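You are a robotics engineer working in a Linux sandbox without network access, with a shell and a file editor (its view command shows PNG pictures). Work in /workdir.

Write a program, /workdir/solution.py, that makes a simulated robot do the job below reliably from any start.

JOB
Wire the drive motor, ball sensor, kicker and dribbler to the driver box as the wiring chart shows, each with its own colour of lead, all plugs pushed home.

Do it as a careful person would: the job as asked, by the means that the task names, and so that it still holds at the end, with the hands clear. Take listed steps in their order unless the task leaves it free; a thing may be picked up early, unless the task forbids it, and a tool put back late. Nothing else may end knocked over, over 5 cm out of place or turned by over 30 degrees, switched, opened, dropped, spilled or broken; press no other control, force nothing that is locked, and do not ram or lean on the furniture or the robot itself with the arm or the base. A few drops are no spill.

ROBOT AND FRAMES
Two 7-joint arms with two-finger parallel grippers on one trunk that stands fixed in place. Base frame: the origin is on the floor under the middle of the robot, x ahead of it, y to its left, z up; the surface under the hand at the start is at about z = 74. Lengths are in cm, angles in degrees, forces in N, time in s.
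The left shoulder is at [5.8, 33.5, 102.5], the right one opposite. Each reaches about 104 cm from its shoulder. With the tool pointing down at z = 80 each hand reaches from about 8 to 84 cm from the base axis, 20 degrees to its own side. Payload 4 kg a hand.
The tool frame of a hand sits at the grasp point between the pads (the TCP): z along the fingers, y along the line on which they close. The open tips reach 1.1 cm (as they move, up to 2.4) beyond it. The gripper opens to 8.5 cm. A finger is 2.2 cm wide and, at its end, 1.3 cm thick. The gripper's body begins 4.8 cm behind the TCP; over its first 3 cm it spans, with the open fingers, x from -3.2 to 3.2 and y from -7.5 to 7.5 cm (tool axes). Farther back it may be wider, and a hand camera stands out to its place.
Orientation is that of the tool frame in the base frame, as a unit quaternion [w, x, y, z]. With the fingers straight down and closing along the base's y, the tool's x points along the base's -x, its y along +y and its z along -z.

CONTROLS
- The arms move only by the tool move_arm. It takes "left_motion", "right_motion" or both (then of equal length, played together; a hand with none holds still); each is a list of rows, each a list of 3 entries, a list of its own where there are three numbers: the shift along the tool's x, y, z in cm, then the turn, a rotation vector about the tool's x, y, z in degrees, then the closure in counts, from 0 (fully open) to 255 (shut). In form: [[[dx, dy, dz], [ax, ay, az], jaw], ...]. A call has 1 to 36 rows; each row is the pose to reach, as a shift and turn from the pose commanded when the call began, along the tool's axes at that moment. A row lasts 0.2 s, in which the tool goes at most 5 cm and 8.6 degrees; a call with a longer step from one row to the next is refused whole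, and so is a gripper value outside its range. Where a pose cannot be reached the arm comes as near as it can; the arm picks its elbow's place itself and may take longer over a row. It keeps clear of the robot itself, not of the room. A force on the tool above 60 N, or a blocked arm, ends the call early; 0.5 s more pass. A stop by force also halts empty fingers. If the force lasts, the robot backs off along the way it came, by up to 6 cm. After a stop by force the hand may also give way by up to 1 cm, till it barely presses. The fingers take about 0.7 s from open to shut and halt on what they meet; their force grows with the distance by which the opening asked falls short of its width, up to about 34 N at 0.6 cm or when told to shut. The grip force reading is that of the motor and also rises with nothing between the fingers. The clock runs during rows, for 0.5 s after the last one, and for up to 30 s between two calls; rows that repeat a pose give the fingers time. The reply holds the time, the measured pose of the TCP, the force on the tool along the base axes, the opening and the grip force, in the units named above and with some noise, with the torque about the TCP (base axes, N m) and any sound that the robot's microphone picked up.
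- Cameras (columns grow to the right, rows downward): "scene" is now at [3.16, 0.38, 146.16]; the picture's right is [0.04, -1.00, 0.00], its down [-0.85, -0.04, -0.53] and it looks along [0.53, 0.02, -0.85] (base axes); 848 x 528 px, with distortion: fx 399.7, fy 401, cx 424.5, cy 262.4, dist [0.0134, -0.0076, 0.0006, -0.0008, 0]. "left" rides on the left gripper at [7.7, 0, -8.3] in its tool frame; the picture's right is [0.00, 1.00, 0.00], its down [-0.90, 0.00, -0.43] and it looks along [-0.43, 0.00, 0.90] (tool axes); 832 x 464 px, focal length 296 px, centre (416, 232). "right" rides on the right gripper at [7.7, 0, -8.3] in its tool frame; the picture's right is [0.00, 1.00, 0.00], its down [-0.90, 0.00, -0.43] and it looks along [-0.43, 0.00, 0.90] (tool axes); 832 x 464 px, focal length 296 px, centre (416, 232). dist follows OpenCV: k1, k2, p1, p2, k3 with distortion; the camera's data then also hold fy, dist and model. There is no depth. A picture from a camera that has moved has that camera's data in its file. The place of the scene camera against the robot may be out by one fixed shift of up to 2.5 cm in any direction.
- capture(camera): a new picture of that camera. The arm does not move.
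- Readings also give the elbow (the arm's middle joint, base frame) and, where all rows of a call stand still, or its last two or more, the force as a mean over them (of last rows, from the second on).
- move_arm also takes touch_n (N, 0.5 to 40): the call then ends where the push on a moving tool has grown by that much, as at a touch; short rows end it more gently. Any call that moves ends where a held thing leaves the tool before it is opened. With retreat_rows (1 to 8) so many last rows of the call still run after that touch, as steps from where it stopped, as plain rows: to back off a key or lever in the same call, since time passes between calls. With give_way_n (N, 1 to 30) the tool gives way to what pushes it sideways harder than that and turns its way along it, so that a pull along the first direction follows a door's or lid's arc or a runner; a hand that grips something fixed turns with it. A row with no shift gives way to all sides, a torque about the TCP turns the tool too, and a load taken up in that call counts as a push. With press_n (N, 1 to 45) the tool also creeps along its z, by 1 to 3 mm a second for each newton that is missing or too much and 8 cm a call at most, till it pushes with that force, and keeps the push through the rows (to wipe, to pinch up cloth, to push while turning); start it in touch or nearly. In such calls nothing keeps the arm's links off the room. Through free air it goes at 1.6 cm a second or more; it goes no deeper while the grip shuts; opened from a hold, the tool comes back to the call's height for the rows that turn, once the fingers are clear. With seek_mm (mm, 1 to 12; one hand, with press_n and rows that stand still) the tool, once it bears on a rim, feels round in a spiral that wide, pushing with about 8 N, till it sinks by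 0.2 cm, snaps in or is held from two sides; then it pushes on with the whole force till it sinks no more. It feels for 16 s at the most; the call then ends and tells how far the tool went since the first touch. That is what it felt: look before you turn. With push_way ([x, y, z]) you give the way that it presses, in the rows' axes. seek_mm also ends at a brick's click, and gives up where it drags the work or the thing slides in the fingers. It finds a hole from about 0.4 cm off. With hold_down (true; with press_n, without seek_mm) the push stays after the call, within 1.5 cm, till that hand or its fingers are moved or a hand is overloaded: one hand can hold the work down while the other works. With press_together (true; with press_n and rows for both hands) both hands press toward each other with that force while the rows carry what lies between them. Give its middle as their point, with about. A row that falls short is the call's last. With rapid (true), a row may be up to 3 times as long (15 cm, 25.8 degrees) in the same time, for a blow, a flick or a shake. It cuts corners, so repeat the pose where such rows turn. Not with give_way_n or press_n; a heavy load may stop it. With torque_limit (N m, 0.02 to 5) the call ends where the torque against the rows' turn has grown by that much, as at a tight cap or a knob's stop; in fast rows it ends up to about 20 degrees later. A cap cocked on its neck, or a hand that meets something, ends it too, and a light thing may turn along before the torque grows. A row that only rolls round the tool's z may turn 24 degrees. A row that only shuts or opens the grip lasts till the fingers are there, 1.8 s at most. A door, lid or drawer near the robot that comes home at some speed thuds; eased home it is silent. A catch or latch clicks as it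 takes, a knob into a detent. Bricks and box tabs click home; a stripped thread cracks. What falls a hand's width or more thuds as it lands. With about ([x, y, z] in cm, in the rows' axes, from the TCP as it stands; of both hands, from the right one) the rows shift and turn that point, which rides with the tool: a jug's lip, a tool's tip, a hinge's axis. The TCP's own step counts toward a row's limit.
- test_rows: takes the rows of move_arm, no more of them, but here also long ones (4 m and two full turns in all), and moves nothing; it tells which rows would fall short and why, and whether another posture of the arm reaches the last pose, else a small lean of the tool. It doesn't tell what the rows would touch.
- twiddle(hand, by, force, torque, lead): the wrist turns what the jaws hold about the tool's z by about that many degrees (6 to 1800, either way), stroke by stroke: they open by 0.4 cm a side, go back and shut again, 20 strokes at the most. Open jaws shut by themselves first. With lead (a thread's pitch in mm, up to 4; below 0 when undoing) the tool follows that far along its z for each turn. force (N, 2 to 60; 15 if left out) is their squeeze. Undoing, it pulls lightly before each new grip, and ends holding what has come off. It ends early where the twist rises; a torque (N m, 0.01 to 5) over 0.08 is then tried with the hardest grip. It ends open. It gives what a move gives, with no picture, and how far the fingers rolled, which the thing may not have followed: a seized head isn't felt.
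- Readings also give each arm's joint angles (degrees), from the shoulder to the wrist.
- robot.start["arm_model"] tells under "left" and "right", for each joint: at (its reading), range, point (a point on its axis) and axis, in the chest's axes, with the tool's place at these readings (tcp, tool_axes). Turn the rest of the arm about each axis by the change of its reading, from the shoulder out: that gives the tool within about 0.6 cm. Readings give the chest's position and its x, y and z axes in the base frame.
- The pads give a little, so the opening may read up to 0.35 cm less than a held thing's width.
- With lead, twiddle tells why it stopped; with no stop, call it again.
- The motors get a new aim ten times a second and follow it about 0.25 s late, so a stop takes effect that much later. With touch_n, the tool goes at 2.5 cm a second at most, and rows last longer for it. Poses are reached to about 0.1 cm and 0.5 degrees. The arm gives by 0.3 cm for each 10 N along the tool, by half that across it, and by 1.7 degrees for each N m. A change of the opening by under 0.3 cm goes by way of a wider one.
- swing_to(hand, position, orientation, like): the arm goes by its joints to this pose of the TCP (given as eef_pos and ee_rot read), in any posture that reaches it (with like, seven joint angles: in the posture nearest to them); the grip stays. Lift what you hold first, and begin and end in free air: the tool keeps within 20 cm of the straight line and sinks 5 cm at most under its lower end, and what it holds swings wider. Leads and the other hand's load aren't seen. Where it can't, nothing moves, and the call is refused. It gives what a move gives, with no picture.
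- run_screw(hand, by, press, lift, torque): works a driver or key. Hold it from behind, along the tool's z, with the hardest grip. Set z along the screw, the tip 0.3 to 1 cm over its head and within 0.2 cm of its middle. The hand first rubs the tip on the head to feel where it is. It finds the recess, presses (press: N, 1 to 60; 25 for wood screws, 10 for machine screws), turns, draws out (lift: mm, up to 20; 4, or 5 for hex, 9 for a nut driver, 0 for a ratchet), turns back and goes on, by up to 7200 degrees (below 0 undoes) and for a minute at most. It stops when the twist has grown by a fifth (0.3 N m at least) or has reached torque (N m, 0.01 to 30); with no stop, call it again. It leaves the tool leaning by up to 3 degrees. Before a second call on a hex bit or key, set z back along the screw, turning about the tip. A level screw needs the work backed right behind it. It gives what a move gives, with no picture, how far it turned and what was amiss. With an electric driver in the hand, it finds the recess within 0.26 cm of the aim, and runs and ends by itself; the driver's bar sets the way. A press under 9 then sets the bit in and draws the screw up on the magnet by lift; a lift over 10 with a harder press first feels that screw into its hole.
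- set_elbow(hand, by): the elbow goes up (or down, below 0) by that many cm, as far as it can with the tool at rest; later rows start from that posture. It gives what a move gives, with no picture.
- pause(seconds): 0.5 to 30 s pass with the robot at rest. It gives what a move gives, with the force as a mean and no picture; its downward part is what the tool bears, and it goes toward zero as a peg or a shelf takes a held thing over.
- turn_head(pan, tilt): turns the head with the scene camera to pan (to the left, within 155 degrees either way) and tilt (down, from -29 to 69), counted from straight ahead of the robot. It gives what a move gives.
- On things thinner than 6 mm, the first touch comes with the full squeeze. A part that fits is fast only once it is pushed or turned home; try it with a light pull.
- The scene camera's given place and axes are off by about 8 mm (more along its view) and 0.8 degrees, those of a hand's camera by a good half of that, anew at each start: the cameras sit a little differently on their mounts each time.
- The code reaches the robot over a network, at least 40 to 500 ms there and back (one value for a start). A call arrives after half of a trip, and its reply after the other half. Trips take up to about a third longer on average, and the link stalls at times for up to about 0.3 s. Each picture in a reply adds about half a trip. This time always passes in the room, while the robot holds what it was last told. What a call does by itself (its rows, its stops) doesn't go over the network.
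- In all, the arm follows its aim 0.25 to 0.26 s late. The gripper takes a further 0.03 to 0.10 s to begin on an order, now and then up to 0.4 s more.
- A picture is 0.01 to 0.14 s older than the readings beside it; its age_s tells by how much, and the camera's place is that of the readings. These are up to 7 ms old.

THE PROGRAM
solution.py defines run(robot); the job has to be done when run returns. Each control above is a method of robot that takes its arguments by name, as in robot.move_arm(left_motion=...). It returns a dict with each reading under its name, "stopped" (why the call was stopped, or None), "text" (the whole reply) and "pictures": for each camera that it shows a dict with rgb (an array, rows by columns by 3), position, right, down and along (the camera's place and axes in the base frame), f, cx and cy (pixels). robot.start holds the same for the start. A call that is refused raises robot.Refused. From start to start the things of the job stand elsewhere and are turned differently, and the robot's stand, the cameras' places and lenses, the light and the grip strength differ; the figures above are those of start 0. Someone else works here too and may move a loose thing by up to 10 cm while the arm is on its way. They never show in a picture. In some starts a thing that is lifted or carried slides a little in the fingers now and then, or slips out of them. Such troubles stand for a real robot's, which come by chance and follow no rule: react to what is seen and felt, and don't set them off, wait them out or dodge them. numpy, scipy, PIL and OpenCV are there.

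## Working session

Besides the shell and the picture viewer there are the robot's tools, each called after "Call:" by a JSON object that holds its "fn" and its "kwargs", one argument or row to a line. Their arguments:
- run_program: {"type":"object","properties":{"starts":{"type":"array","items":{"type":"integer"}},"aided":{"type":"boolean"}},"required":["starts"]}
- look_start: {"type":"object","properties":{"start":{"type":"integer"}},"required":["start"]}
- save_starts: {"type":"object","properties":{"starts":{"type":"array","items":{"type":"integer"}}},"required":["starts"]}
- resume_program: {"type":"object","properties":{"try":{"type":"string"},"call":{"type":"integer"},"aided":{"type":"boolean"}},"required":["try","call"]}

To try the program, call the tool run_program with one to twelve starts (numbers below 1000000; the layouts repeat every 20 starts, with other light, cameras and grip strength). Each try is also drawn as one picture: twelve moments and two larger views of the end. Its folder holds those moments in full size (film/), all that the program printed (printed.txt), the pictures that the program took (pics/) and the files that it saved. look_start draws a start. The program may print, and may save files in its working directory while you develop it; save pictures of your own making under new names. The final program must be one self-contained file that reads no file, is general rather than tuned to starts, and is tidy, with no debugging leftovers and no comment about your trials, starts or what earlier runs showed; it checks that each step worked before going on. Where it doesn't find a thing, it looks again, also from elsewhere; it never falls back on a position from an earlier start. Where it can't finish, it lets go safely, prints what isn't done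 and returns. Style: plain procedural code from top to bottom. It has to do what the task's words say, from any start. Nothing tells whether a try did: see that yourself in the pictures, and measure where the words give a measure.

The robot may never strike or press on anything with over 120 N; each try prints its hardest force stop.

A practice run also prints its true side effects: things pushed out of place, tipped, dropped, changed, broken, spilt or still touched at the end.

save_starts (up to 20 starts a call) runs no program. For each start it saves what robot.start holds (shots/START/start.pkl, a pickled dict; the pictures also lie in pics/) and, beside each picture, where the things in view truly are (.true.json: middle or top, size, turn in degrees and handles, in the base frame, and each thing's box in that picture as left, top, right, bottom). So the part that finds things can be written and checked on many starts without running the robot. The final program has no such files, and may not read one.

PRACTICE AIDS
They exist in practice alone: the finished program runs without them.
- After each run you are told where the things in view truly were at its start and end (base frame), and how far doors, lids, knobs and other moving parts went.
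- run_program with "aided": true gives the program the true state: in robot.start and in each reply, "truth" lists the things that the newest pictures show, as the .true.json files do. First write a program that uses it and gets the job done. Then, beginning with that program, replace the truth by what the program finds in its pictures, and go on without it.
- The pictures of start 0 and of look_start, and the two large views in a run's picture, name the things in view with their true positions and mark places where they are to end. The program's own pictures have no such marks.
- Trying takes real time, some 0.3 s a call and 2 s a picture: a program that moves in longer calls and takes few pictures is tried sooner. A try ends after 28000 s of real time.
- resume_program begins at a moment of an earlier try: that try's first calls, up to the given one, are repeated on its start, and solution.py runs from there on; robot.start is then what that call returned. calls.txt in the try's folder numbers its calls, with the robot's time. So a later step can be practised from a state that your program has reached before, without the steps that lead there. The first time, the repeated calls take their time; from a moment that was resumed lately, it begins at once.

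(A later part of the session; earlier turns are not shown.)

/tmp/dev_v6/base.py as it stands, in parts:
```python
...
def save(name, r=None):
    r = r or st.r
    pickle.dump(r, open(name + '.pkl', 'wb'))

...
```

Call:
{"fn": "run_program", "kwargs": {
  "starts": [110,111,112,113,114,115,116,117,118,119]
}}

```text
start 110: the program ran to its end; ended at 881 s after 440 calls; force stops 0; side effects: none; picture: runs/026_start110/film.png
truly, at the start (base frame, cm): red lead middle [35.1, 25.9, 74.3]; red plug middle [30.3, 13.8, 74.7], turned 88.0 degrees; red plug middle [35.4, 12.9, 74.7], turned 36.0 degrees; yellow lead middle [47.9, -15.9, 74.3]; yellow plug middle [47.5, -2.7, 74.7], turned -107.0 degrees; yellow plug middle [52.6, -3.6, 74.7], turned -95.0 degrees; blue lead middle [44.3, 17.0, 74.3]; blue plug middle [39.3, 5.0, 74.7], turned 152.0 degrees; blue plug middle [44.4, 4.0, 74.7], turned 136.0 degrees; green lead middle [32.6, -14.4, 74.3]; green plug middle [33.1, -1.4, 74.7], turned 158.0 degrees; green plug middle [38.2, -2.7, 74.7], turned 92.0 degrees; wiring chart middle [79.5, 1.4, 87.3], turned -90.0 degrees
truly, at the end (base frame, cm): red lead middle [42.3, 15.9, 76.4]; red plug middle [52.5, 1.8, 78.4], turned -3.0 degrees; red plug middle [52.5, 30.0, 78.4], turned -12.0 degrees; yellow lead middle [41.2, 5.6, 76.1]; yellow plug middle [52.8, 17.0, 78.3], turned 84.0 degrees; yellow plug middle [52.8, -5.4, 78.3], turned 119.0 degrees; blue lead middle [41.2, -5.5, 76.1]; blue plug middle [52.5, -17.0, 78.4], turned -56.0 degrees; blue plug middle [52.5, 5.4, 78.4], turned -43.0 degrees; green lead middle [42.3, -15.8, 76.5]; green plug middle [52.5, -1.8, 78.4], turned 149.0 degrees; green plug middle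 [52.5, -30.0, 78.4], turned 161.0 degrees
left camera set on the sockets to 0.07 px
right camera set on the sockets to 0.08 px
The red lead joins sockets 1 and 4 from the left.
The yellow lead joins sockets 2 and 6 from the left.
The blue lead joins sockets 3 and 7 from the left.
The green lead joins sockets 5 and 8 from the left.
right hand: drag, yellow lead
right hand: drag, red lead
left hand: drag, green lead
left hand: plug in, blue lead
left hand: plug in, blue lead
left hand: plug in, yellow lead
left hand: plug in, yellow lead
left hand: plug in, green lead
left hand: drag, green lead
right hand: plug in, green lead
left hand: plug in, red lead
left hand: plug in, red lead
All eight plugs are home.

start 111: the program ran to its end; ended at 925 s after 429 calls; force stops 0; side effects: none; picture: runs/026_start111/film.png
truly, at the start (base frame, cm): red lead middle [44.9, 12.4, 74.3]; red plug middle [37.5, 1.7, 74.7], turned 76.0 degrees; red plug middle [42.3, -0.3, 74.7], turned 24.0 degrees; yellow lead middle [56.7, -24.0, 74.3]; yellow plug middle [52.1, -11.6, 74.7], turned -89.0 degrees; yellow plug middle [57.3, -10.8, 74.7], turned -77.0 degrees; blue lead middle [57.5, 13.9, 74.3]; blue plug middle [53.0, 1.8, 74.7], turned 155.0 degrees; blue plug middle [58.1, 1.0, 74.7], turned 138.0 degrees; green lead middle [45.6, -32.4, 74.3]; green plug middle [37.0, -22.7, 74.7], turned -158.0 degrees; green plug middle [41.5, -20.1, 74.7], turned 135.0 degrees; wiring chart middle [86.1, -7.7, 87.3], turned -83.0 degrees
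truly, at the end (base frame, cm): red lead middle [52.2, 5.8, 76.4]; red plug middle [62.6, -8.2, 78.3], turned -31.0 degrees; red plug middle [62.5, 20.0, 78.3], turned -10.0 degrees; yellow lead middle [56.8, -4.3, 76.7]; yellow plug middle [62.8, 7.0, 78.3], turned -112.0 degrees; yellow plug middle [62.8, -15.4, 78.3], turned -166.0 degrees; blue lead middle [51.3, -16.0, 75.9]; blue plug middle [62.5, -27.0, 78.4], turned -1.0 degrees; blue plug middle [62.5, -4.6, 78.3], turned 55.0 degrees; green lead middle [52.3, -25.9, 76.3]; green plug middle [62.6, -11.8, 78.3], turned 176.0 degrees; green plug middle [62.6, -40.0, 78.4], turned 174.0 degrees
left camera set on the sockets to 0.10 px
right camera set on the sockets to 0.06 px
The red lead joins sockets 1 and 4 from the left.
The yellow lead joins sockets 2 and 6 from the left.
The blue lead joins sockets 3 and 7 from the left.
The green lead joins sockets 5 and 8 from the left.
left hand: drag, red lead
right hand: drag, green lead
right hand: drag, yellow lead
right hand: plug in, blue lead
right hand: plug in, blue lead
right hand: plug in, yellow lead
right hand: plug in, yellow lead
left hand: plug in, red lead
left hand: plug in, red lead
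right hand: plug in, green lead
right hand: plug in, green lead
All eight plugs are home.

start 112: the program ran to its end; ended at 862 s after 400 calls; force stops 0; side effects: none; picture: runs/026_start112/film.png
truly, at the start (base frame, cm): red lead middle [32.4, 24.2, 74.3]; red plug middle [27.3, 12.3, 74.7], turned 87.0 degrees; red plug middle [32.4, 11.3, 74.7], turned 35.0 degrees; yellow lead middle [39.5, -28.0, 74.3]; yellow plug middle [45.3, -16.2, 74.7], turned -114.0 degrees; yellow plug middle [49.5, -19.3, 74.7], turned -146.0 degrees; blue lead middle [42.0, 7.9, 74.3]; blue plug middle [41.7, -5.1, 74.7], turned 174.0 degrees; blue plug middle [46.9, -4.2, 74.7], turned 157.0 degrees; green lead middle [29.4, -30.2, 74.3]; green plug middle [28.6, -17.3, 74.7], turned 122.0 degrees; green plug middle [33.7, -18.0, 74.7], turned -108.0 degrees; wiring chart middle [77.3, -10.1, 87.3], turned -98.0 degrees
truly, at the end (base frame, cm): red lead middle [42.3, 15.9, 76.4]; red plug middle [52.5, 1.8, 78.4], turned -9.0 degrees; red plug middle [52.5, 30.0, 78.4], turned -18.0 degrees; yellow lead middle [41.3, 5.5, 76.1]; yellow plug middle [52.8, 17.0, 78.3], turned -119.0 degrees; yellow plug middle [52.8, -5.4, 78.3], turned -88.0 degrees; blue lead middle [41.2, -5.7, 76.0]; blue plug middle [52.5, -17.0, 78.4], turned -30.0 degrees; blue plug middle [52.5, 5.4, 78.3], turned 51.0 degrees; green lead middle [42.3, -15.9, 76.4]; green plug middle [52.5, -1.8, 78.4], turned 154.0 degrees; green plug middle [52.5, -30.0, 78.4], turned -168.0 degrees
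left camera set on the sockets to 0.05 px
right camera set on the sockets to 0.05 px
The red lead joins sockets 1 and 4 from the left.
The yellow lead joins sockets 2 and 6 from the left.
The blue lead joins sockets 3 and 7 from the left.
The green lead joins sockets 5 and 8 from the left.
right hand: drag, yellow lead
right hand: drag, red lead
right hand: plug in, blue lead
left hand: plug in, blue lead
right hand: plug in, yellow lead
right hand: plug in, yellow lead
left hand: plug in, red lead
left hand: plug in, red lead
right hand: plug in, green lead
left hand: plug in, green lead
All eight plugs are home.

start 113: the program ran to its end; ended at 1083 s after 531 calls; force stops 0; side effects: none; picture: runs/026_start113/film.png
truly, at the start (base frame, cm): red lead middle [23.1, 29.5, 74.3]; red plug middle [22.1, 16.6, 74.7], turned 106.0 degrees; red plug middle [27.3, 17.2, 74.7], turned 54.0 degrees; yellow lead middle [46.4, -23.1, 74.3]; yellow plug middle [42.6, -11.3, 74.7], turned -91.0 degrees; yellow plug middle [47.4, -9.5, 74.7], turned 34.0 degrees; blue lead middle [34.7, 16.7, 74.3]; blue plug middle [37.7, 4.0, 74.7], turned -172.0 degrees; blue plug middle [42.4, 6.2, 74.7], turned 172.0 degrees; green lead middle [28.7, -5.6, 74.3]; green plug middle [28.2, 7.4, 74.7], turned 163.0 degrees; green plug middle [33.3, 6.6, 74.7], turned 96.0 degrees; wiring chart middle [71.4, 6.6, 87.3], turned -82.0 degrees
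truly, at the end (base frame, cm): red lead middle [37.3, 20.4, 76.7]; red plug middle [47.6, 6.8, 78.3], turned -116.0 degrees; red plug middle [47.5, 35.0, 78.4], turned -14.0 degrees; yellow lead middle [38.7, 11.4, 77.3]; yellow plug middle [47.8, 22.0, 78.3], turned 89.0 degrees; yellow plug middle [47.8, -0.4, 78.3], turned -85.0 degrees; blue lead middle [36.2, -0.7, 76.1]; blue plug middle [47.5, -12.0, 78.3], turned 15.0 degrees; blue plug middle [47.5, 10.4, 78.3], turned 50.0 degrees; green lead middle [37.3, -10.8, 76.4]; green plug middle [47.5, 3.2, 78.4], turned 166.0 degrees; green plug middle [47.5, -25.0, 78.4], turned -143.0 degrees
left camera set on the sockets to 0.08 px
right camera set on the sockets to 0.07 px
The red lead joins sockets 1 and 4 from the left.
The yellow lead joins sockets 2 and 6 from the left.
The blue lead joins sockets 3 and 7 from the left.
The green lead joins sockets 5 and 8 from the left.
right hand: drag, yellow lead
  that did not work; looking again
right hand: drag, green lead
right hand: drag, yellow lead
right hand: drag, yellow lead
right hand: drag, yellow lead
right hand: plug in, blue lead
right hand: plug in, blue lead
right hand: drag, yellow lead
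right hand: plug in, yellow lead
right hand: plug in, yellow lead
right hand: plug in, red lead
right hand: drag, red lead
left hand: plug in, red lead
left hand: plug in, green lead
left hand: plug in, green lead
All eight plugs are home.

start 114: the program ran to its end; ended at 1161 s after 566 calls; force stops 0; side effects: none; picture: runs/026_start114/film.png
truly, at the start (base frame, cm): red lead middle [28.8, 11.8, 74.3]; red plug middle [25.5, -0.8, 74.7], turned 95.0 degrees; red plug middle [30.7, -1.1, 74.7], turned 43.0 degrees; yellow lead middle [36.5, -36.9, 74.3]; yellow plug middle [40.3, -24.3, 74.7], turned 62.0 degrees; yellow plug middle [44.9, -26.7, 74.7], turned -128.0 degrees; blue lead middle [43.8, -1.2, 74.3]; blue plug middle [43.3, -14.2, 74.7], turned 173.0 degrees; blue plug middle [48.4, -13.4, 74.7], turned 156.0 degrees; green lead middle [40.4, -25.8, 74.8]; green plug middle [33.5, -15.0, 74.7], turned 102.0 degrees; green plug middle [38.3, -13.0, 74.7], turned 114.0 degrees; wiring chart middle [74.3, -22.3, 87.3], turned -93.0 degrees
truly, at the end (base frame, cm): red lead middle [42.2, 6.0, 76.4]; red plug middle [52.5, -8.2, 78.4], turned -33.0 degrees; red plug middle [52.5, 20.0, 78.4], turned 7.0 degrees; yellow lead middle [41.7, -4.2, 75.9]; yellow plug middle [52.8, 7.0, 78.3], turned -77.0 degrees; yellow plug middle [52.8, -15.4, 78.3], turned 102.0 degrees; blue lead middle [41.3, -15.7, 76.0]; blue plug middle [52.6, -27.0, 78.3], turned 2.0 degrees; blue plug middle [52.5, -4.6, 78.3], turned 37.0 degrees; green lead middle [42.1, -25.8, 76.5]; green plug middle [52.5, -11.8, 78.4], turned -171.0 degrees; green plug middle [52.5, -40.0, 78.4], turned -150.0 degrees
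left camera set on the sockets to 0.05 px
right camera set on the sockets to 0.06 px
The red lead joins sockets 1 and 4 from the left.
The yellow lead joins sockets 2 and 6 from the left.
The blue lead joins sockets 3 and 7 from the left.
The green lead joins sockets 5 and 8 from the left.
right hand: drag, red lead
right hand: drag, green lead
right hand: plug in, blue lead
right hand: drag, yellow lead
right hand: drag, green lead
right hand: plug in, blue lead
right hand: drag, yellow lead
right hand: drag, yellow lead
right hand: plug in, yellow lead
left hand: plug in, red lead
left hand: plug in, red lead
left hand: drag, yellow lead
left hand: drag, green lead
left hand: drag, yellow lead
left hand: plug in, yellow lead
right hand: plug in, green lead
right hand: plug in, green lead
All eight plugs are home.

start 115: the program ran to its end; ended at 1035 s after 532 calls; force stops 0; side effects: none; picture: runs/026_start115/film.png
truly, at the start (base frame, cm): red lead middle [25.5, 8.0, 74.3]; red plug middle [27.2, -4.8, 74.7], turned -159.0 degrees; red plug middle [32.1, -3.1, 74.7], turned -166.0 degrees; yellow lead middle [47.8, -29.4, 74.3]; yellow plug middle [39.0, -19.6, 74.7], turned 137.0 degrees; yellow plug middle [43.4, -16.9, 74.7], turned 120.0 degrees; blue lead middle [42.4, 17.4, 74.3]; blue plug middle [38.8, 5.0, 74.7], turned 159.0 degrees; blue plug middle [44.0, 4.6, 74.7], turned 142.0 degrees; green lead middle [35.8, -25.5, 74.3]; green plug middle [32.0, -13.8, 74.7], turned 156.0 degrees; green plug middle [36.9, -12.2, 74.7], turned 69.0 degrees; wiring chart middle [79.6, -10.1, 87.3], turned -86.0 degrees
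truly, at the end (base frame, cm): red lead middle [42.3, 10.9, 76.4]; red plug middle [52.5, -3.2, 78.4], turned -39.0 degrees; red plug middle [52.5, 25.0, 78.4], turned 1.0 degrees; yellow lead middle [41.3, 0.6, 76.1]; yellow plug middle [52.8, 12.0, 78.3], turned -84.0 degrees; yellow plug middle [52.8, -10.4, 78.3], turned -83.0 degrees; blue lead middle [41.2, -10.6, 75.8]; blue plug middle [52.5, -22.0, 78.2], turned -155.0 degrees; blue plug middle [52.5, 0.4, 78.3], turned -43.0 degrees; green lead middle [42.3, -20.4, 76.5]; green plug middle [52.5, -6.8, 78.4], turned 149.0 degrees; green plug middle [52.5, -35.0, 78.4], turned 169.0 degrees
left camera set on the sockets to 0.07 px
right camera set on the sockets to 0.06 px
The red lead joins sockets 1 and 4 from the left.
The yellow lead joins sockets 2 and 6 from the left.
The blue lead joins sockets 3 and 7 from the left.
The green lead joins sockets 5 and 8 from the left.
right hand: drag, yellow lead
right hand: drag, red lead
right hand: drag, green lead
right hand: drag, red lead
left hand: plug in, blue lead
left hand: plug in, blue lead
right hand: plug in, yellow lead
right hand: plug in, yellow lead
left hand: plug in, red lead
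left hand: plug in, red lead
left hand: plug in, green lead
left hand: drag, green lead
right hand: plug in, green lead
  that did not work; looking again
right hand: plug in, green lead
  that did not work; looking again
right hand: plug in, green lead
right hand: push again, blue lead
All eight plugs are home.

start 116: the program ran to its end; ended at 1598 s after 720 calls; force stops 0; side effects: none; picture: runs/026_start116/film.png
truly, at the start (base frame, cm): red lead middle [28.2, 23.8, 74.4]; red plug middle [22.5, 12.1, 74.7], turned 153.0 degrees; red plug middle [27.2, 11.0, 74.7], turned 156.0 degrees; yellow lead middle [45.3, -21.1, 74.3]; yellow plug middle [39.0, -10.9, 74.7], turned -78.0 degrees; yellow plug middle [43.1, -7.7, 74.7], turned 76.0 degrees; blue lead middle [32.8, 20.4, 74.4]; blue plug middle [34.6, 7.5, 74.7], turned -59.0 degrees; blue plug middle [39.4, 9.2, 74.7], turned 33.0 degrees; green lead middle [24.3, -23.5, 74.3]; green plug middle [24.9, -10.5, 74.7], turned 158.0 degrees; green plug middle [30.0, -11.8, 74.7], turned 91.0 degrees; wiring chart middle [72.4, 4.4, 87.3], turned -80.0 degrees
truly, at the end (base frame, cm): red lead middle [37.3, 16.5, 76.3]; red plug middle [47.5, 1.9, 78.3], turned -81.0 degrees; red plug middle [47.5, 30.0, 78.3], turned -133.0 degrees; yellow lead middle [36.3, 6.3, 75.8]; yellow plug middle [47.8, 17.0, 78.3], turned -83.0 degrees; yellow plug middle [47.8, -5.4, 78.3], turned 40.0 degrees; blue lead middle [38.6, -6.6, 77.7]; blue plug middle [47.5, -17.0, 78.4], turned 149.0 degrees; blue plug middle [47.5, 5.4, 78.3], turned 148.0 degrees; green lead middle [37.2, -15.6, 76.3]; green plug middle [47.5, -1.8, 78.4], turned -157.0 degrees; green plug middle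 [47.5, -30.0, 78.4], turned 162.0 degrees
left camera set on the sockets to 0.08 px
right camera set on the sockets to 0.07 px
The red lead joins sockets 1 and 4 from the left.
The yellow lead joins sockets 2 and 6 from the left.
The blue lead joins sockets 3 and 7 from the left.
The green lead joins sockets 5 and 8 from the left.
right hand: drag, yellow lead
left hand: drag, green lead
left hand: drag, red lead
right hand: plug in, yellow lead
right hand: drag, blue lead
right hand: plug in, yellow lead
right hand: drag, green lead
right hand: drag, blue lead
right hand: drag, blue lead
right hand: drag, blue lead
  that did not work; looking again
right hand: plug in, red lead
  that did not work; looking again
right hand: plug in, red lead
left hand: drag, blue lead
  that did not work; looking again
left hand: drag, red lead
left hand: drag, red lead
left hand: drag, red lead
  that did not work; looking again
left hand: drag, red lead
left hand: plug in, red lead
right hand: plug in, green lead
right hand: plug in, green lead
left hand: drag, blue lead
  that did not work; looking again
left hand: drag, blue lead
left hand: plug in, blue lead
left hand: plug in, blue lead
All eight plugs are home.

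start 117: the program ran to its end; ended at 995 s after 485 calls; force stops 0; side effects: none; picture: runs/026_start117/film.png
truly, at the start (base frame, cm): red lead middle [39.8, 17.1, 74.3]; red plug middle [30.3, 8.2, 74.7], turned -89.0 degrees; red plug middle [34.5, 5.2, 74.7], turned 47.0 degrees; yellow lead middle [49.4, -27.3, 74.3]; yellow plug middle [44.5, -15.3, 74.7], turned -96.0 degrees; yellow plug middle [49.6, -14.1, 74.7], turned 105.0 degrees; blue lead middle [45.9, 25.3, 74.4]; blue plug middle [49.1, 12.0, 74.7], turned -72.0 degrees; blue plug middle [52.7, 15.4, 74.7], turned -28.0 degrees; green lead middle [36.9, -19.8, 74.3]; green plug middle [30.7, -8.5, 74.7], turned -171.0 degrees; green plug middle [35.7, -6.9, 74.7], turned 122.0 degrees; wiring chart middle [75.8, 12.5, 87.3], turned -88.0 degrees
truly, at the end (base frame, cm): red lead middle [42.3, 15.9, 76.4]; red plug middle [52.6, 1.8, 78.3], turned -36.0 degrees; red plug middle [52.5, 30.0, 78.4], turned 25.0 degrees; yellow lead middle [41.1, 5.7, 76.0]; yellow plug middle [52.8, 17.0, 78.3], turned -83.0 degrees; yellow plug middle [52.8, -5.4, 78.3], turned -69.0 degrees; blue lead middle [41.2, -5.8, 76.0]; blue plug middle [52.5, -17.0, 78.3], turned -51.0 degrees; blue plug middle [52.5, 5.4, 78.4], turned -37.0 degrees; green lead middle [42.8, -15.9, 76.7]; green plug middle [52.5, -1.8, 78.3], turned -157.0 degrees; green plug middle [52.5, -30.0, 78.4], turned 175.0 degrees
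left camera set on the sockets to 0.10 px
right camera set on the sockets to 0.07 px
The red lead joins sockets 1 and 4 from the left.
The yellow lead joins sockets 2 and 6 from the left.
The blue lead joins sockets 3 and 7 from the left.
The green lead joins sockets 5 and 8 from the left.
right hand: drag, yellow lead
left hand: drag, blue lead
left hand: drag, red lead
right hand: drag, green lead
left hand: plug in, blue lead
left hand: plug in, blue lead
right hand: plug in, yellow lead
right hand: plug in, yellow lead
left hand: plug in, red lead
left hand: plug in, red lead
right hand: plug in, green lead
right hand: drag, green lead
right hand: plug in, green lead
All eight plugs are home.

start 118: the program ran to its end; ended at 1078 s after 537 calls; force stops 0; side effects: none; picture: runs/026_start118/film.png
truly, at the start (base frame, cm): red lead middle [49.5, 19.6, 74.4]; red plug middle [40.7, 10.2, 74.7], turned 171.0 degrees; red plug middle [45.1, 7.2, 74.7], turned -119.0 degrees; yellow lead middle [55.9, -35.2, 74.3]; yellow plug middle [52.0, -22.6, 74.7], turned -92.0 degrees; yellow plug middle [57.2, -22.1, 74.7], turned -80.0 degrees; blue lead middle [49.9, 7.3, 74.3]; blue plug middle [44.6, -4.5, 74.7], turned 89.0 degrees; blue plug middle [49.6, -5.8, 74.7], turned 79.0 degrees; green lead middle [46.2, -35.2, 74.3]; green plug middle [40.1, -23.8, 74.7], turned -172.0 degrees; green plug middle [45.1, -22.3, 74.7], turned 122.0 degrees
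truly, at the end (base frame, cm): red lead middle [52.3, 10.9, 76.4]; red plug middle [62.5, -3.2, 78.4], turned -13.0 degrees; red plug middle [62.5, 25.0, 78.4], turned -16.0 degrees; yellow lead middle [51.3, 0.6, 76.1]; yellow plug middle [62.8, 12.0, 78.3], turned 128.0 degrees; yellow plug middle [62.8, -10.4, 78.3], turned -102.0 degrees; blue lead middle [51.3, -10.5, 76.0]; blue plug middle [62.5, -22.0, 78.4], turned -14.0 degrees; blue plug middle [62.5, 0.4, 78.3], turned -44.0 degrees; green lead middle [52.3, -20.9, 76.3]; green plug middle [62.5, -6.8, 78.4], turned -150.0 degrees; green plug middle [62.6, -35.0, 78.3], turned 7.0 degrees
left camera set on the sockets to 0.08 px
right camera set on the sockets to 0.08 px
The red lead joins sockets 1 and 4 from the left.
The yellow lead joins sockets 2 and 6 from the left.
The blue lead joins sockets 3 and 7 from the left.
The green lead joins sockets 5 and 8 from the left.
right hand: drag, yellow lead
left hand: drag, red lead
right hand: drag, yellow lead
right hand: drag, yellow lead
right hand: drag, yellow lead
left hand: plug in, blue lead
right hand: plug in, blue lead
right hand: plug in, yellow lead
right hand: plug in, yellow lead
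left hand: plug in, red lead
left hand: plug in, red lead
right hand: plug in, green lead
right hand: plug in, green lead
right hand: push again, green lead
All eight plugs are home.

start 119: the program ran to its end; ended at 1029 s after 466 calls; force stops 0; side effects: none; picture: runs/026_start119/film.png
truly, at the start (base frame, cm): red lead middle [39.0, 26.9, 74.3]; red plug middle [37.4, 14.0, 74.7], turned 103.0 degrees; red plug middle [42.6, 14.4, 74.7], turned 51.0 degrees; yellow lead middle [41.9, -27.2, 74.3]; yellow plug middle [47.2, -15.1, 74.7], turned -133.0 degrees; yellow plug middle [51.4, -18.1, 74.7], turned -120.0 degrees; blue lead middle [50.7, 12.0, 74.3]; blue plug middle [47.9, 0.4, 74.7], turned -4.0 degrees; blue plug middle [52.8, -1.2, 74.7], turned 158.0 degrees; green lead middle [37.8, -8.0, 74.3]; green plug middle [36.2, 4.9, 74.7], turned 167.0 degrees; green plug middle [41.4, 4.5, 74.7], turned 101.0 degrees; wiring chart middle [80.4, 8.2, 87.3], turned -92.0 degrees
truly, at the end (base frame, cm): red lead middle [42.2, 15.9, 76.3]; red plug middle [52.5, 1.8, 78.4], turned -27.0 degrees; red plug middle [52.5, 30.0, 78.4], turned -1.0 degrees; yellow lead middle [41.2, 5.7, 76.0]; yellow plug middle [52.8, 17.0, 78.3], turned -84.0 degrees; yellow plug middle [52.8, -5.4, 78.3], turned -100.0 degrees; blue lead middle [41.3, -6.7, 75.9]; blue plug middle [52.5, -17.0, 78.3], turned -55.0 degrees; blue plug middle [52.6, 5.4, 78.3], turned -37.0 degrees; green lead middle [45.7, -14.8, 77.1]; green plug middle [52.5, -1.8, 78.4], turned 22.0 degrees; green plug middle [52.5, -30.0, 78.4], turned -174.0 degrees
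left camera set on the sockets to 0.14 px
right camera set on the sockets to 0.10 px
The red lead joins sockets 1 and 4 from the left.
The yellow lead joins sockets 2 and 6 from the left.
The blue lead joins sockets 3 and 7 from the left.
The green lead joins sockets 5 and 8 from the left.
right hand: drag, yellow lead
left hand: drag, red lead
left hand: drag, green lead
left hand: drag, blue lead
left hand: plug in, blue lead
left hand: plug in, blue lead
right hand: plug in, yellow lead
right hand: plug in, yellow lead
right hand: drag, green lead
right hand: plug in, green lead
right hand: plug in, green lead
left hand: plug in, red lead
left hand: plug in, red lead
All eight plugs are home.
```

```bash
cd /workdir; ls runs | tail -15; ls runs/026_start115 runs/026_start115/pics | head -80; cat runs/026_start115/printed.txt; diff solution.py dev/final_v2.txt && echo same
```

```text
025_start105
025_start106
025_start107
025_start108
025_start109
026_start110
026_start111
026_start112
026_start113
026_start114
026_start115
026_start116
026_start117
026_start118
026_start119
runs/026_start115:
calls.txt
film
film.png
pics
printed.txt
solution.py

runs/026_start115/pics:
000_left.json
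000_left.png
000_right.json
000_right.png
000_scene.json
000_scene.png
017_left.json
017_left.png
021_left.json
021_left.png
023_left.json
023_left.png
025_left.json
025_left.png
028_left.json
028_left.png
030_left.json
030_left.png
033_left.json
033_left.png
052_right.json
052_right.png
056_right.json
056_right.png
058_right.json
058_right.png
060_right.json
060_right.png
063_right.json
063_right.png
065_right.json
065_right.png
068_right.json
068_right.png
073_right.json
073_right.png
078_right.json
078_right.png
080_right.json
080_right.png
082_right.json
082_right.png
086_right.json
086_right.png
104_right.json
104_right.png
106_right.json
106_right.png
108_right.json
108_right.png
114_right.json
114_right.png
130_right.json
130_right.png
133_right.json
133_right.png
135_right.json
135_right.png
140_right.json
140_right.png
157_right.json
157_right.png
159_right.json
159_right.png
161_right.json
161_right.png
167_right.json
167_right.png
184_right.json
184_right.png
186_right.json
left camera set on the sockets to 0.07 px
right camera set on the sockets to 0.06 px
The red lead joins sockets 1 and 4 from the left.
The yellow lead joins sockets 2 and 6 from the left.
The blue lead joins sockets 3 and 7 from the left.
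The green lead joins sockets 5 and 8 from the left.
right hand: drag, yellow lead
right hand: drag, red lead
right hand: drag, green lead
right hand: drag, red lead
left hand: plug in, blue lead
left hand: plug in, blue lead
right hand: plug in, yellow lead
right hand: plug in, yellow lead
left hand: plug in, red lead
left hand: plug in, red lead
left hand: plug in, green lead
left hand: drag, green lead
right hand: plug in, green lead
  that did not work; looking again
right hand: plug in, green lead
  that did not work; looking again
right hand: plug in, green lead
right hand: push again, blue lead
All eight plugs are home.
same
```

View /workdir/runs/026_start115/film.png

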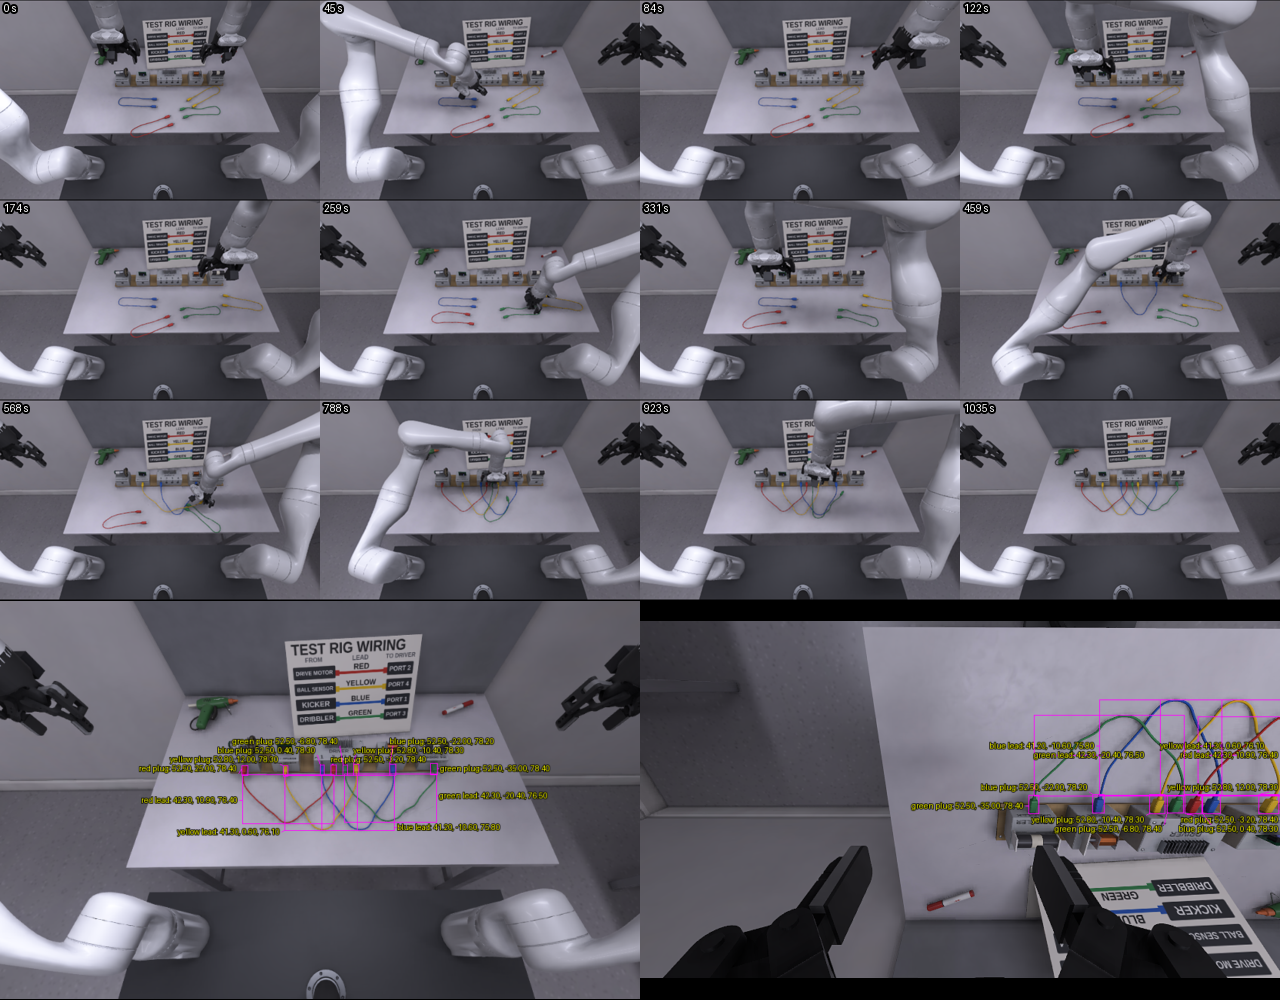

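```bash
cd /workdir; ls runs/026_start115/pics/*.png | tail -14; tail -60 runs/026_start115/calls.txt | cut -c1-200; cat runs/026_start116/printed.txt
```

```text
runs/026_start115/pics/506_right.png
runs/026_start115/pics/508_right.png
runs/026_start115/pics/510_right.png
runs/026_start115/pics/516_right.png
runs/026_start115/pics/527_right.png
runs/026_start115/pics/536_right.png
runs/026_start115/pics/539_right.png
runs/026_start115/pics/542_right.png
runs/026_start115/pics/544_right.png
runs/026_start115/pics/548_right.png
runs/026_start115/pics/571_right.png
runs/026_start115/pics/574_right.png
runs/026_start115/pics/576_right.png
runs/026_start115/pics/579_right.png
473 940.6 s move_arm
474 942.0 s move_arm
475 945.0 s move_arm
476 949.4 s move_arm
477 952.7 s move_arm
478 952.8 s capture
479 954.0 s move_arm
480 955.6 s move_arm
481 959.2 s move_arm
482 960.3 s move_arm
483 961.2 s move_arm
484 962.2 s move_arm
485 963.6 s move_arm
486 965.5 s move_arm
487 965.5 s capture
488 967.4 s move_arm
489 970.1 s move_arm
490 970.2 s capture
491 972.6 s move_arm
492 972.7 s capture
493 975.0 s move_arm
494 975.1 s capture
495 978.8 s move_arm
496 980.8 s move_arm
497 982.4 s move_arm
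498 982.5 s capture
499 985.8 s move_arm
500 989.0 s move_arm
501 990.0 s move_arm
502 991.0 s move_arm
503 993.6 s move_arm
504 995.0 s move_arm
505 996.4 s move_arm
506 997.6 s move_arm
507 998.8 s move_arm
508 1000.0 s move_arm
509 1001.2 s move_arm
510 1002.4 s move_arm
511 1003.6 s move_arm
512 1004.9 s move_arm
513 1006.0 s move_arm
514 1007.2 s move_arm
515 1008.5 s move_arm
516 1009.5 s move_arm
517 1010.5 s move_arm
518 1011.5 s move_arm
519 1013.4 s move_arm
520 1015.2 s move_arm
521 1015.3 s capture
522 1017.6 s move_arm
523 1019.5 s move_arm
524 1019.6 s capture
525 1022.5 s move_arm
526 1022.6 s capture
527 1025.8 s move_arm
528 1026.0 s capture
529 1030.6 s move_arm
530 1032.2 s move_arm
531 1034.0 s move_arm
532 1035.3 s swing_to
left camera set on the sockets to 0.08 px
right camera set on the sockets to 0.07 px
The red lead joins sockets 1 and 4 from the left.
The yellow lead joins sockets 2 and 6 from the left.
The blue lead joins sockets 3 and 7 from the left.
The green lead joins sockets 5 and 8 from the left.
right hand: drag, yellow lead
left hand: drag, green lead
left hand: drag, red lead
right hand: plug in, yellow lead
right hand: drag, blue lead
right hand: plug in, yellow lead
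right hand: drag, green lead
right hand: drag, blue lead
right hand: drag, blue lead
right hand: drag, blue lead
  that did not work; looking again
right hand: plug in, red lead
  that did not work; looking again
right hand: plug in, red lead
left hand: drag, blue lead
  that did not work; looking again
left hand: drag, red lead
left hand: drag, red lead
left hand: drag, red lead
  that did not work; looking again
left hand: drag, red lead
left hand: plug in, red lead
right hand: plug in, green lead
right hand: plug in, green lead
left hand: drag, blue lead
  that did not work; looking again
left hand: drag, blue lead
left hand: plug in, blue lead
left hand: plug in, blue lead
All eight plugs are home.
```

View /workdir/runs/026_start116/film.png

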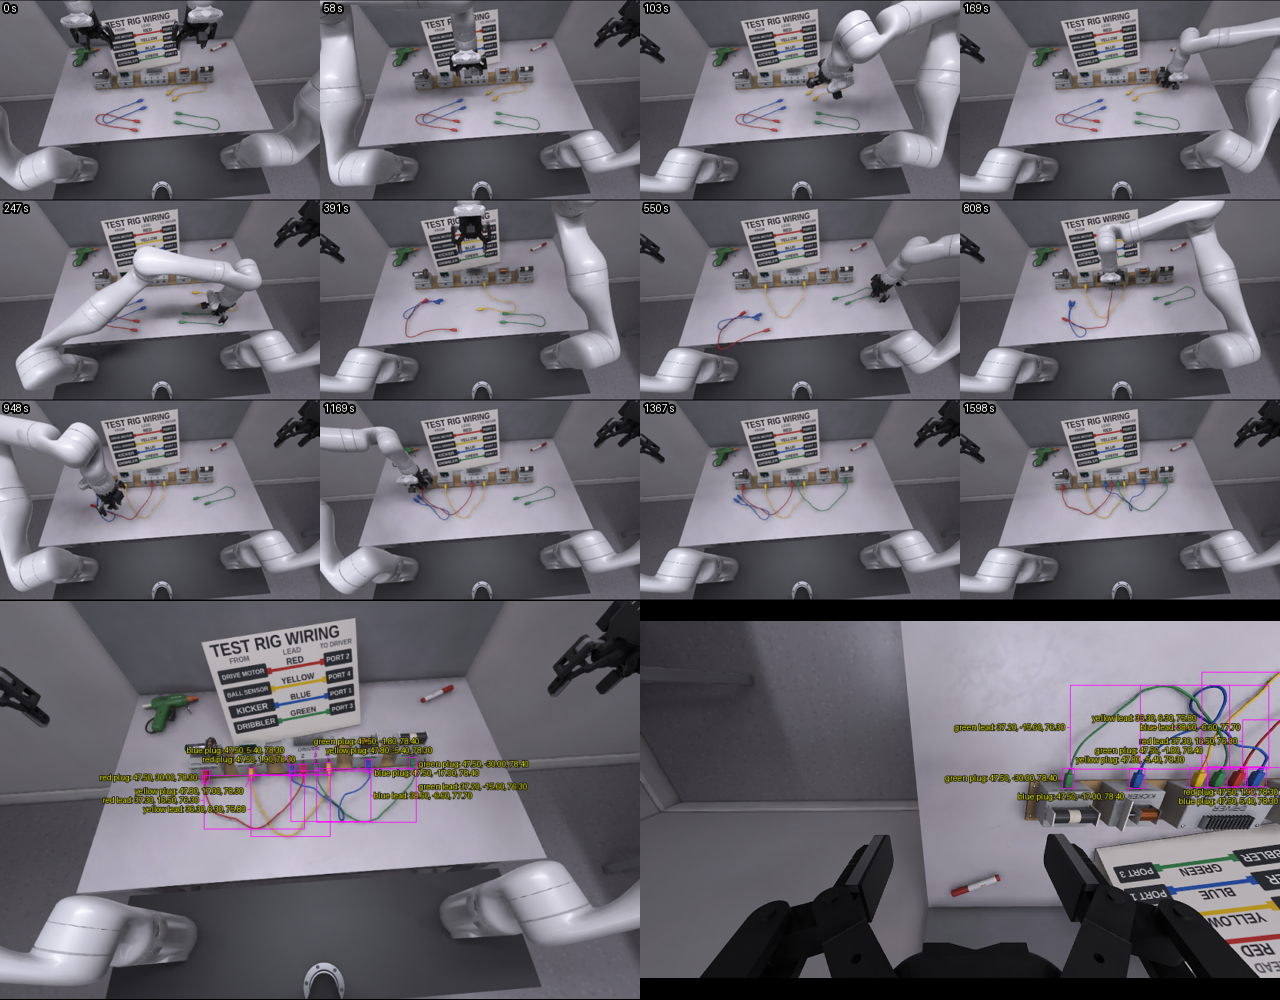

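```bash
cd /workdir; python3 -c "
from PIL import Image
ims=[Image.open(f'runs/026_start115/pics/{n}_right.png') for n in ('542','544','548','571','574','576')]
W,H=ims[0].size
o=Image.new('RGB',(W*2,H*3))
for i,m in enumerate(ims): o.paste(m,((i%2)*W,(i//2)*H))
o.save('/tmp/v115.png')
"
```

```text
(no output)
```

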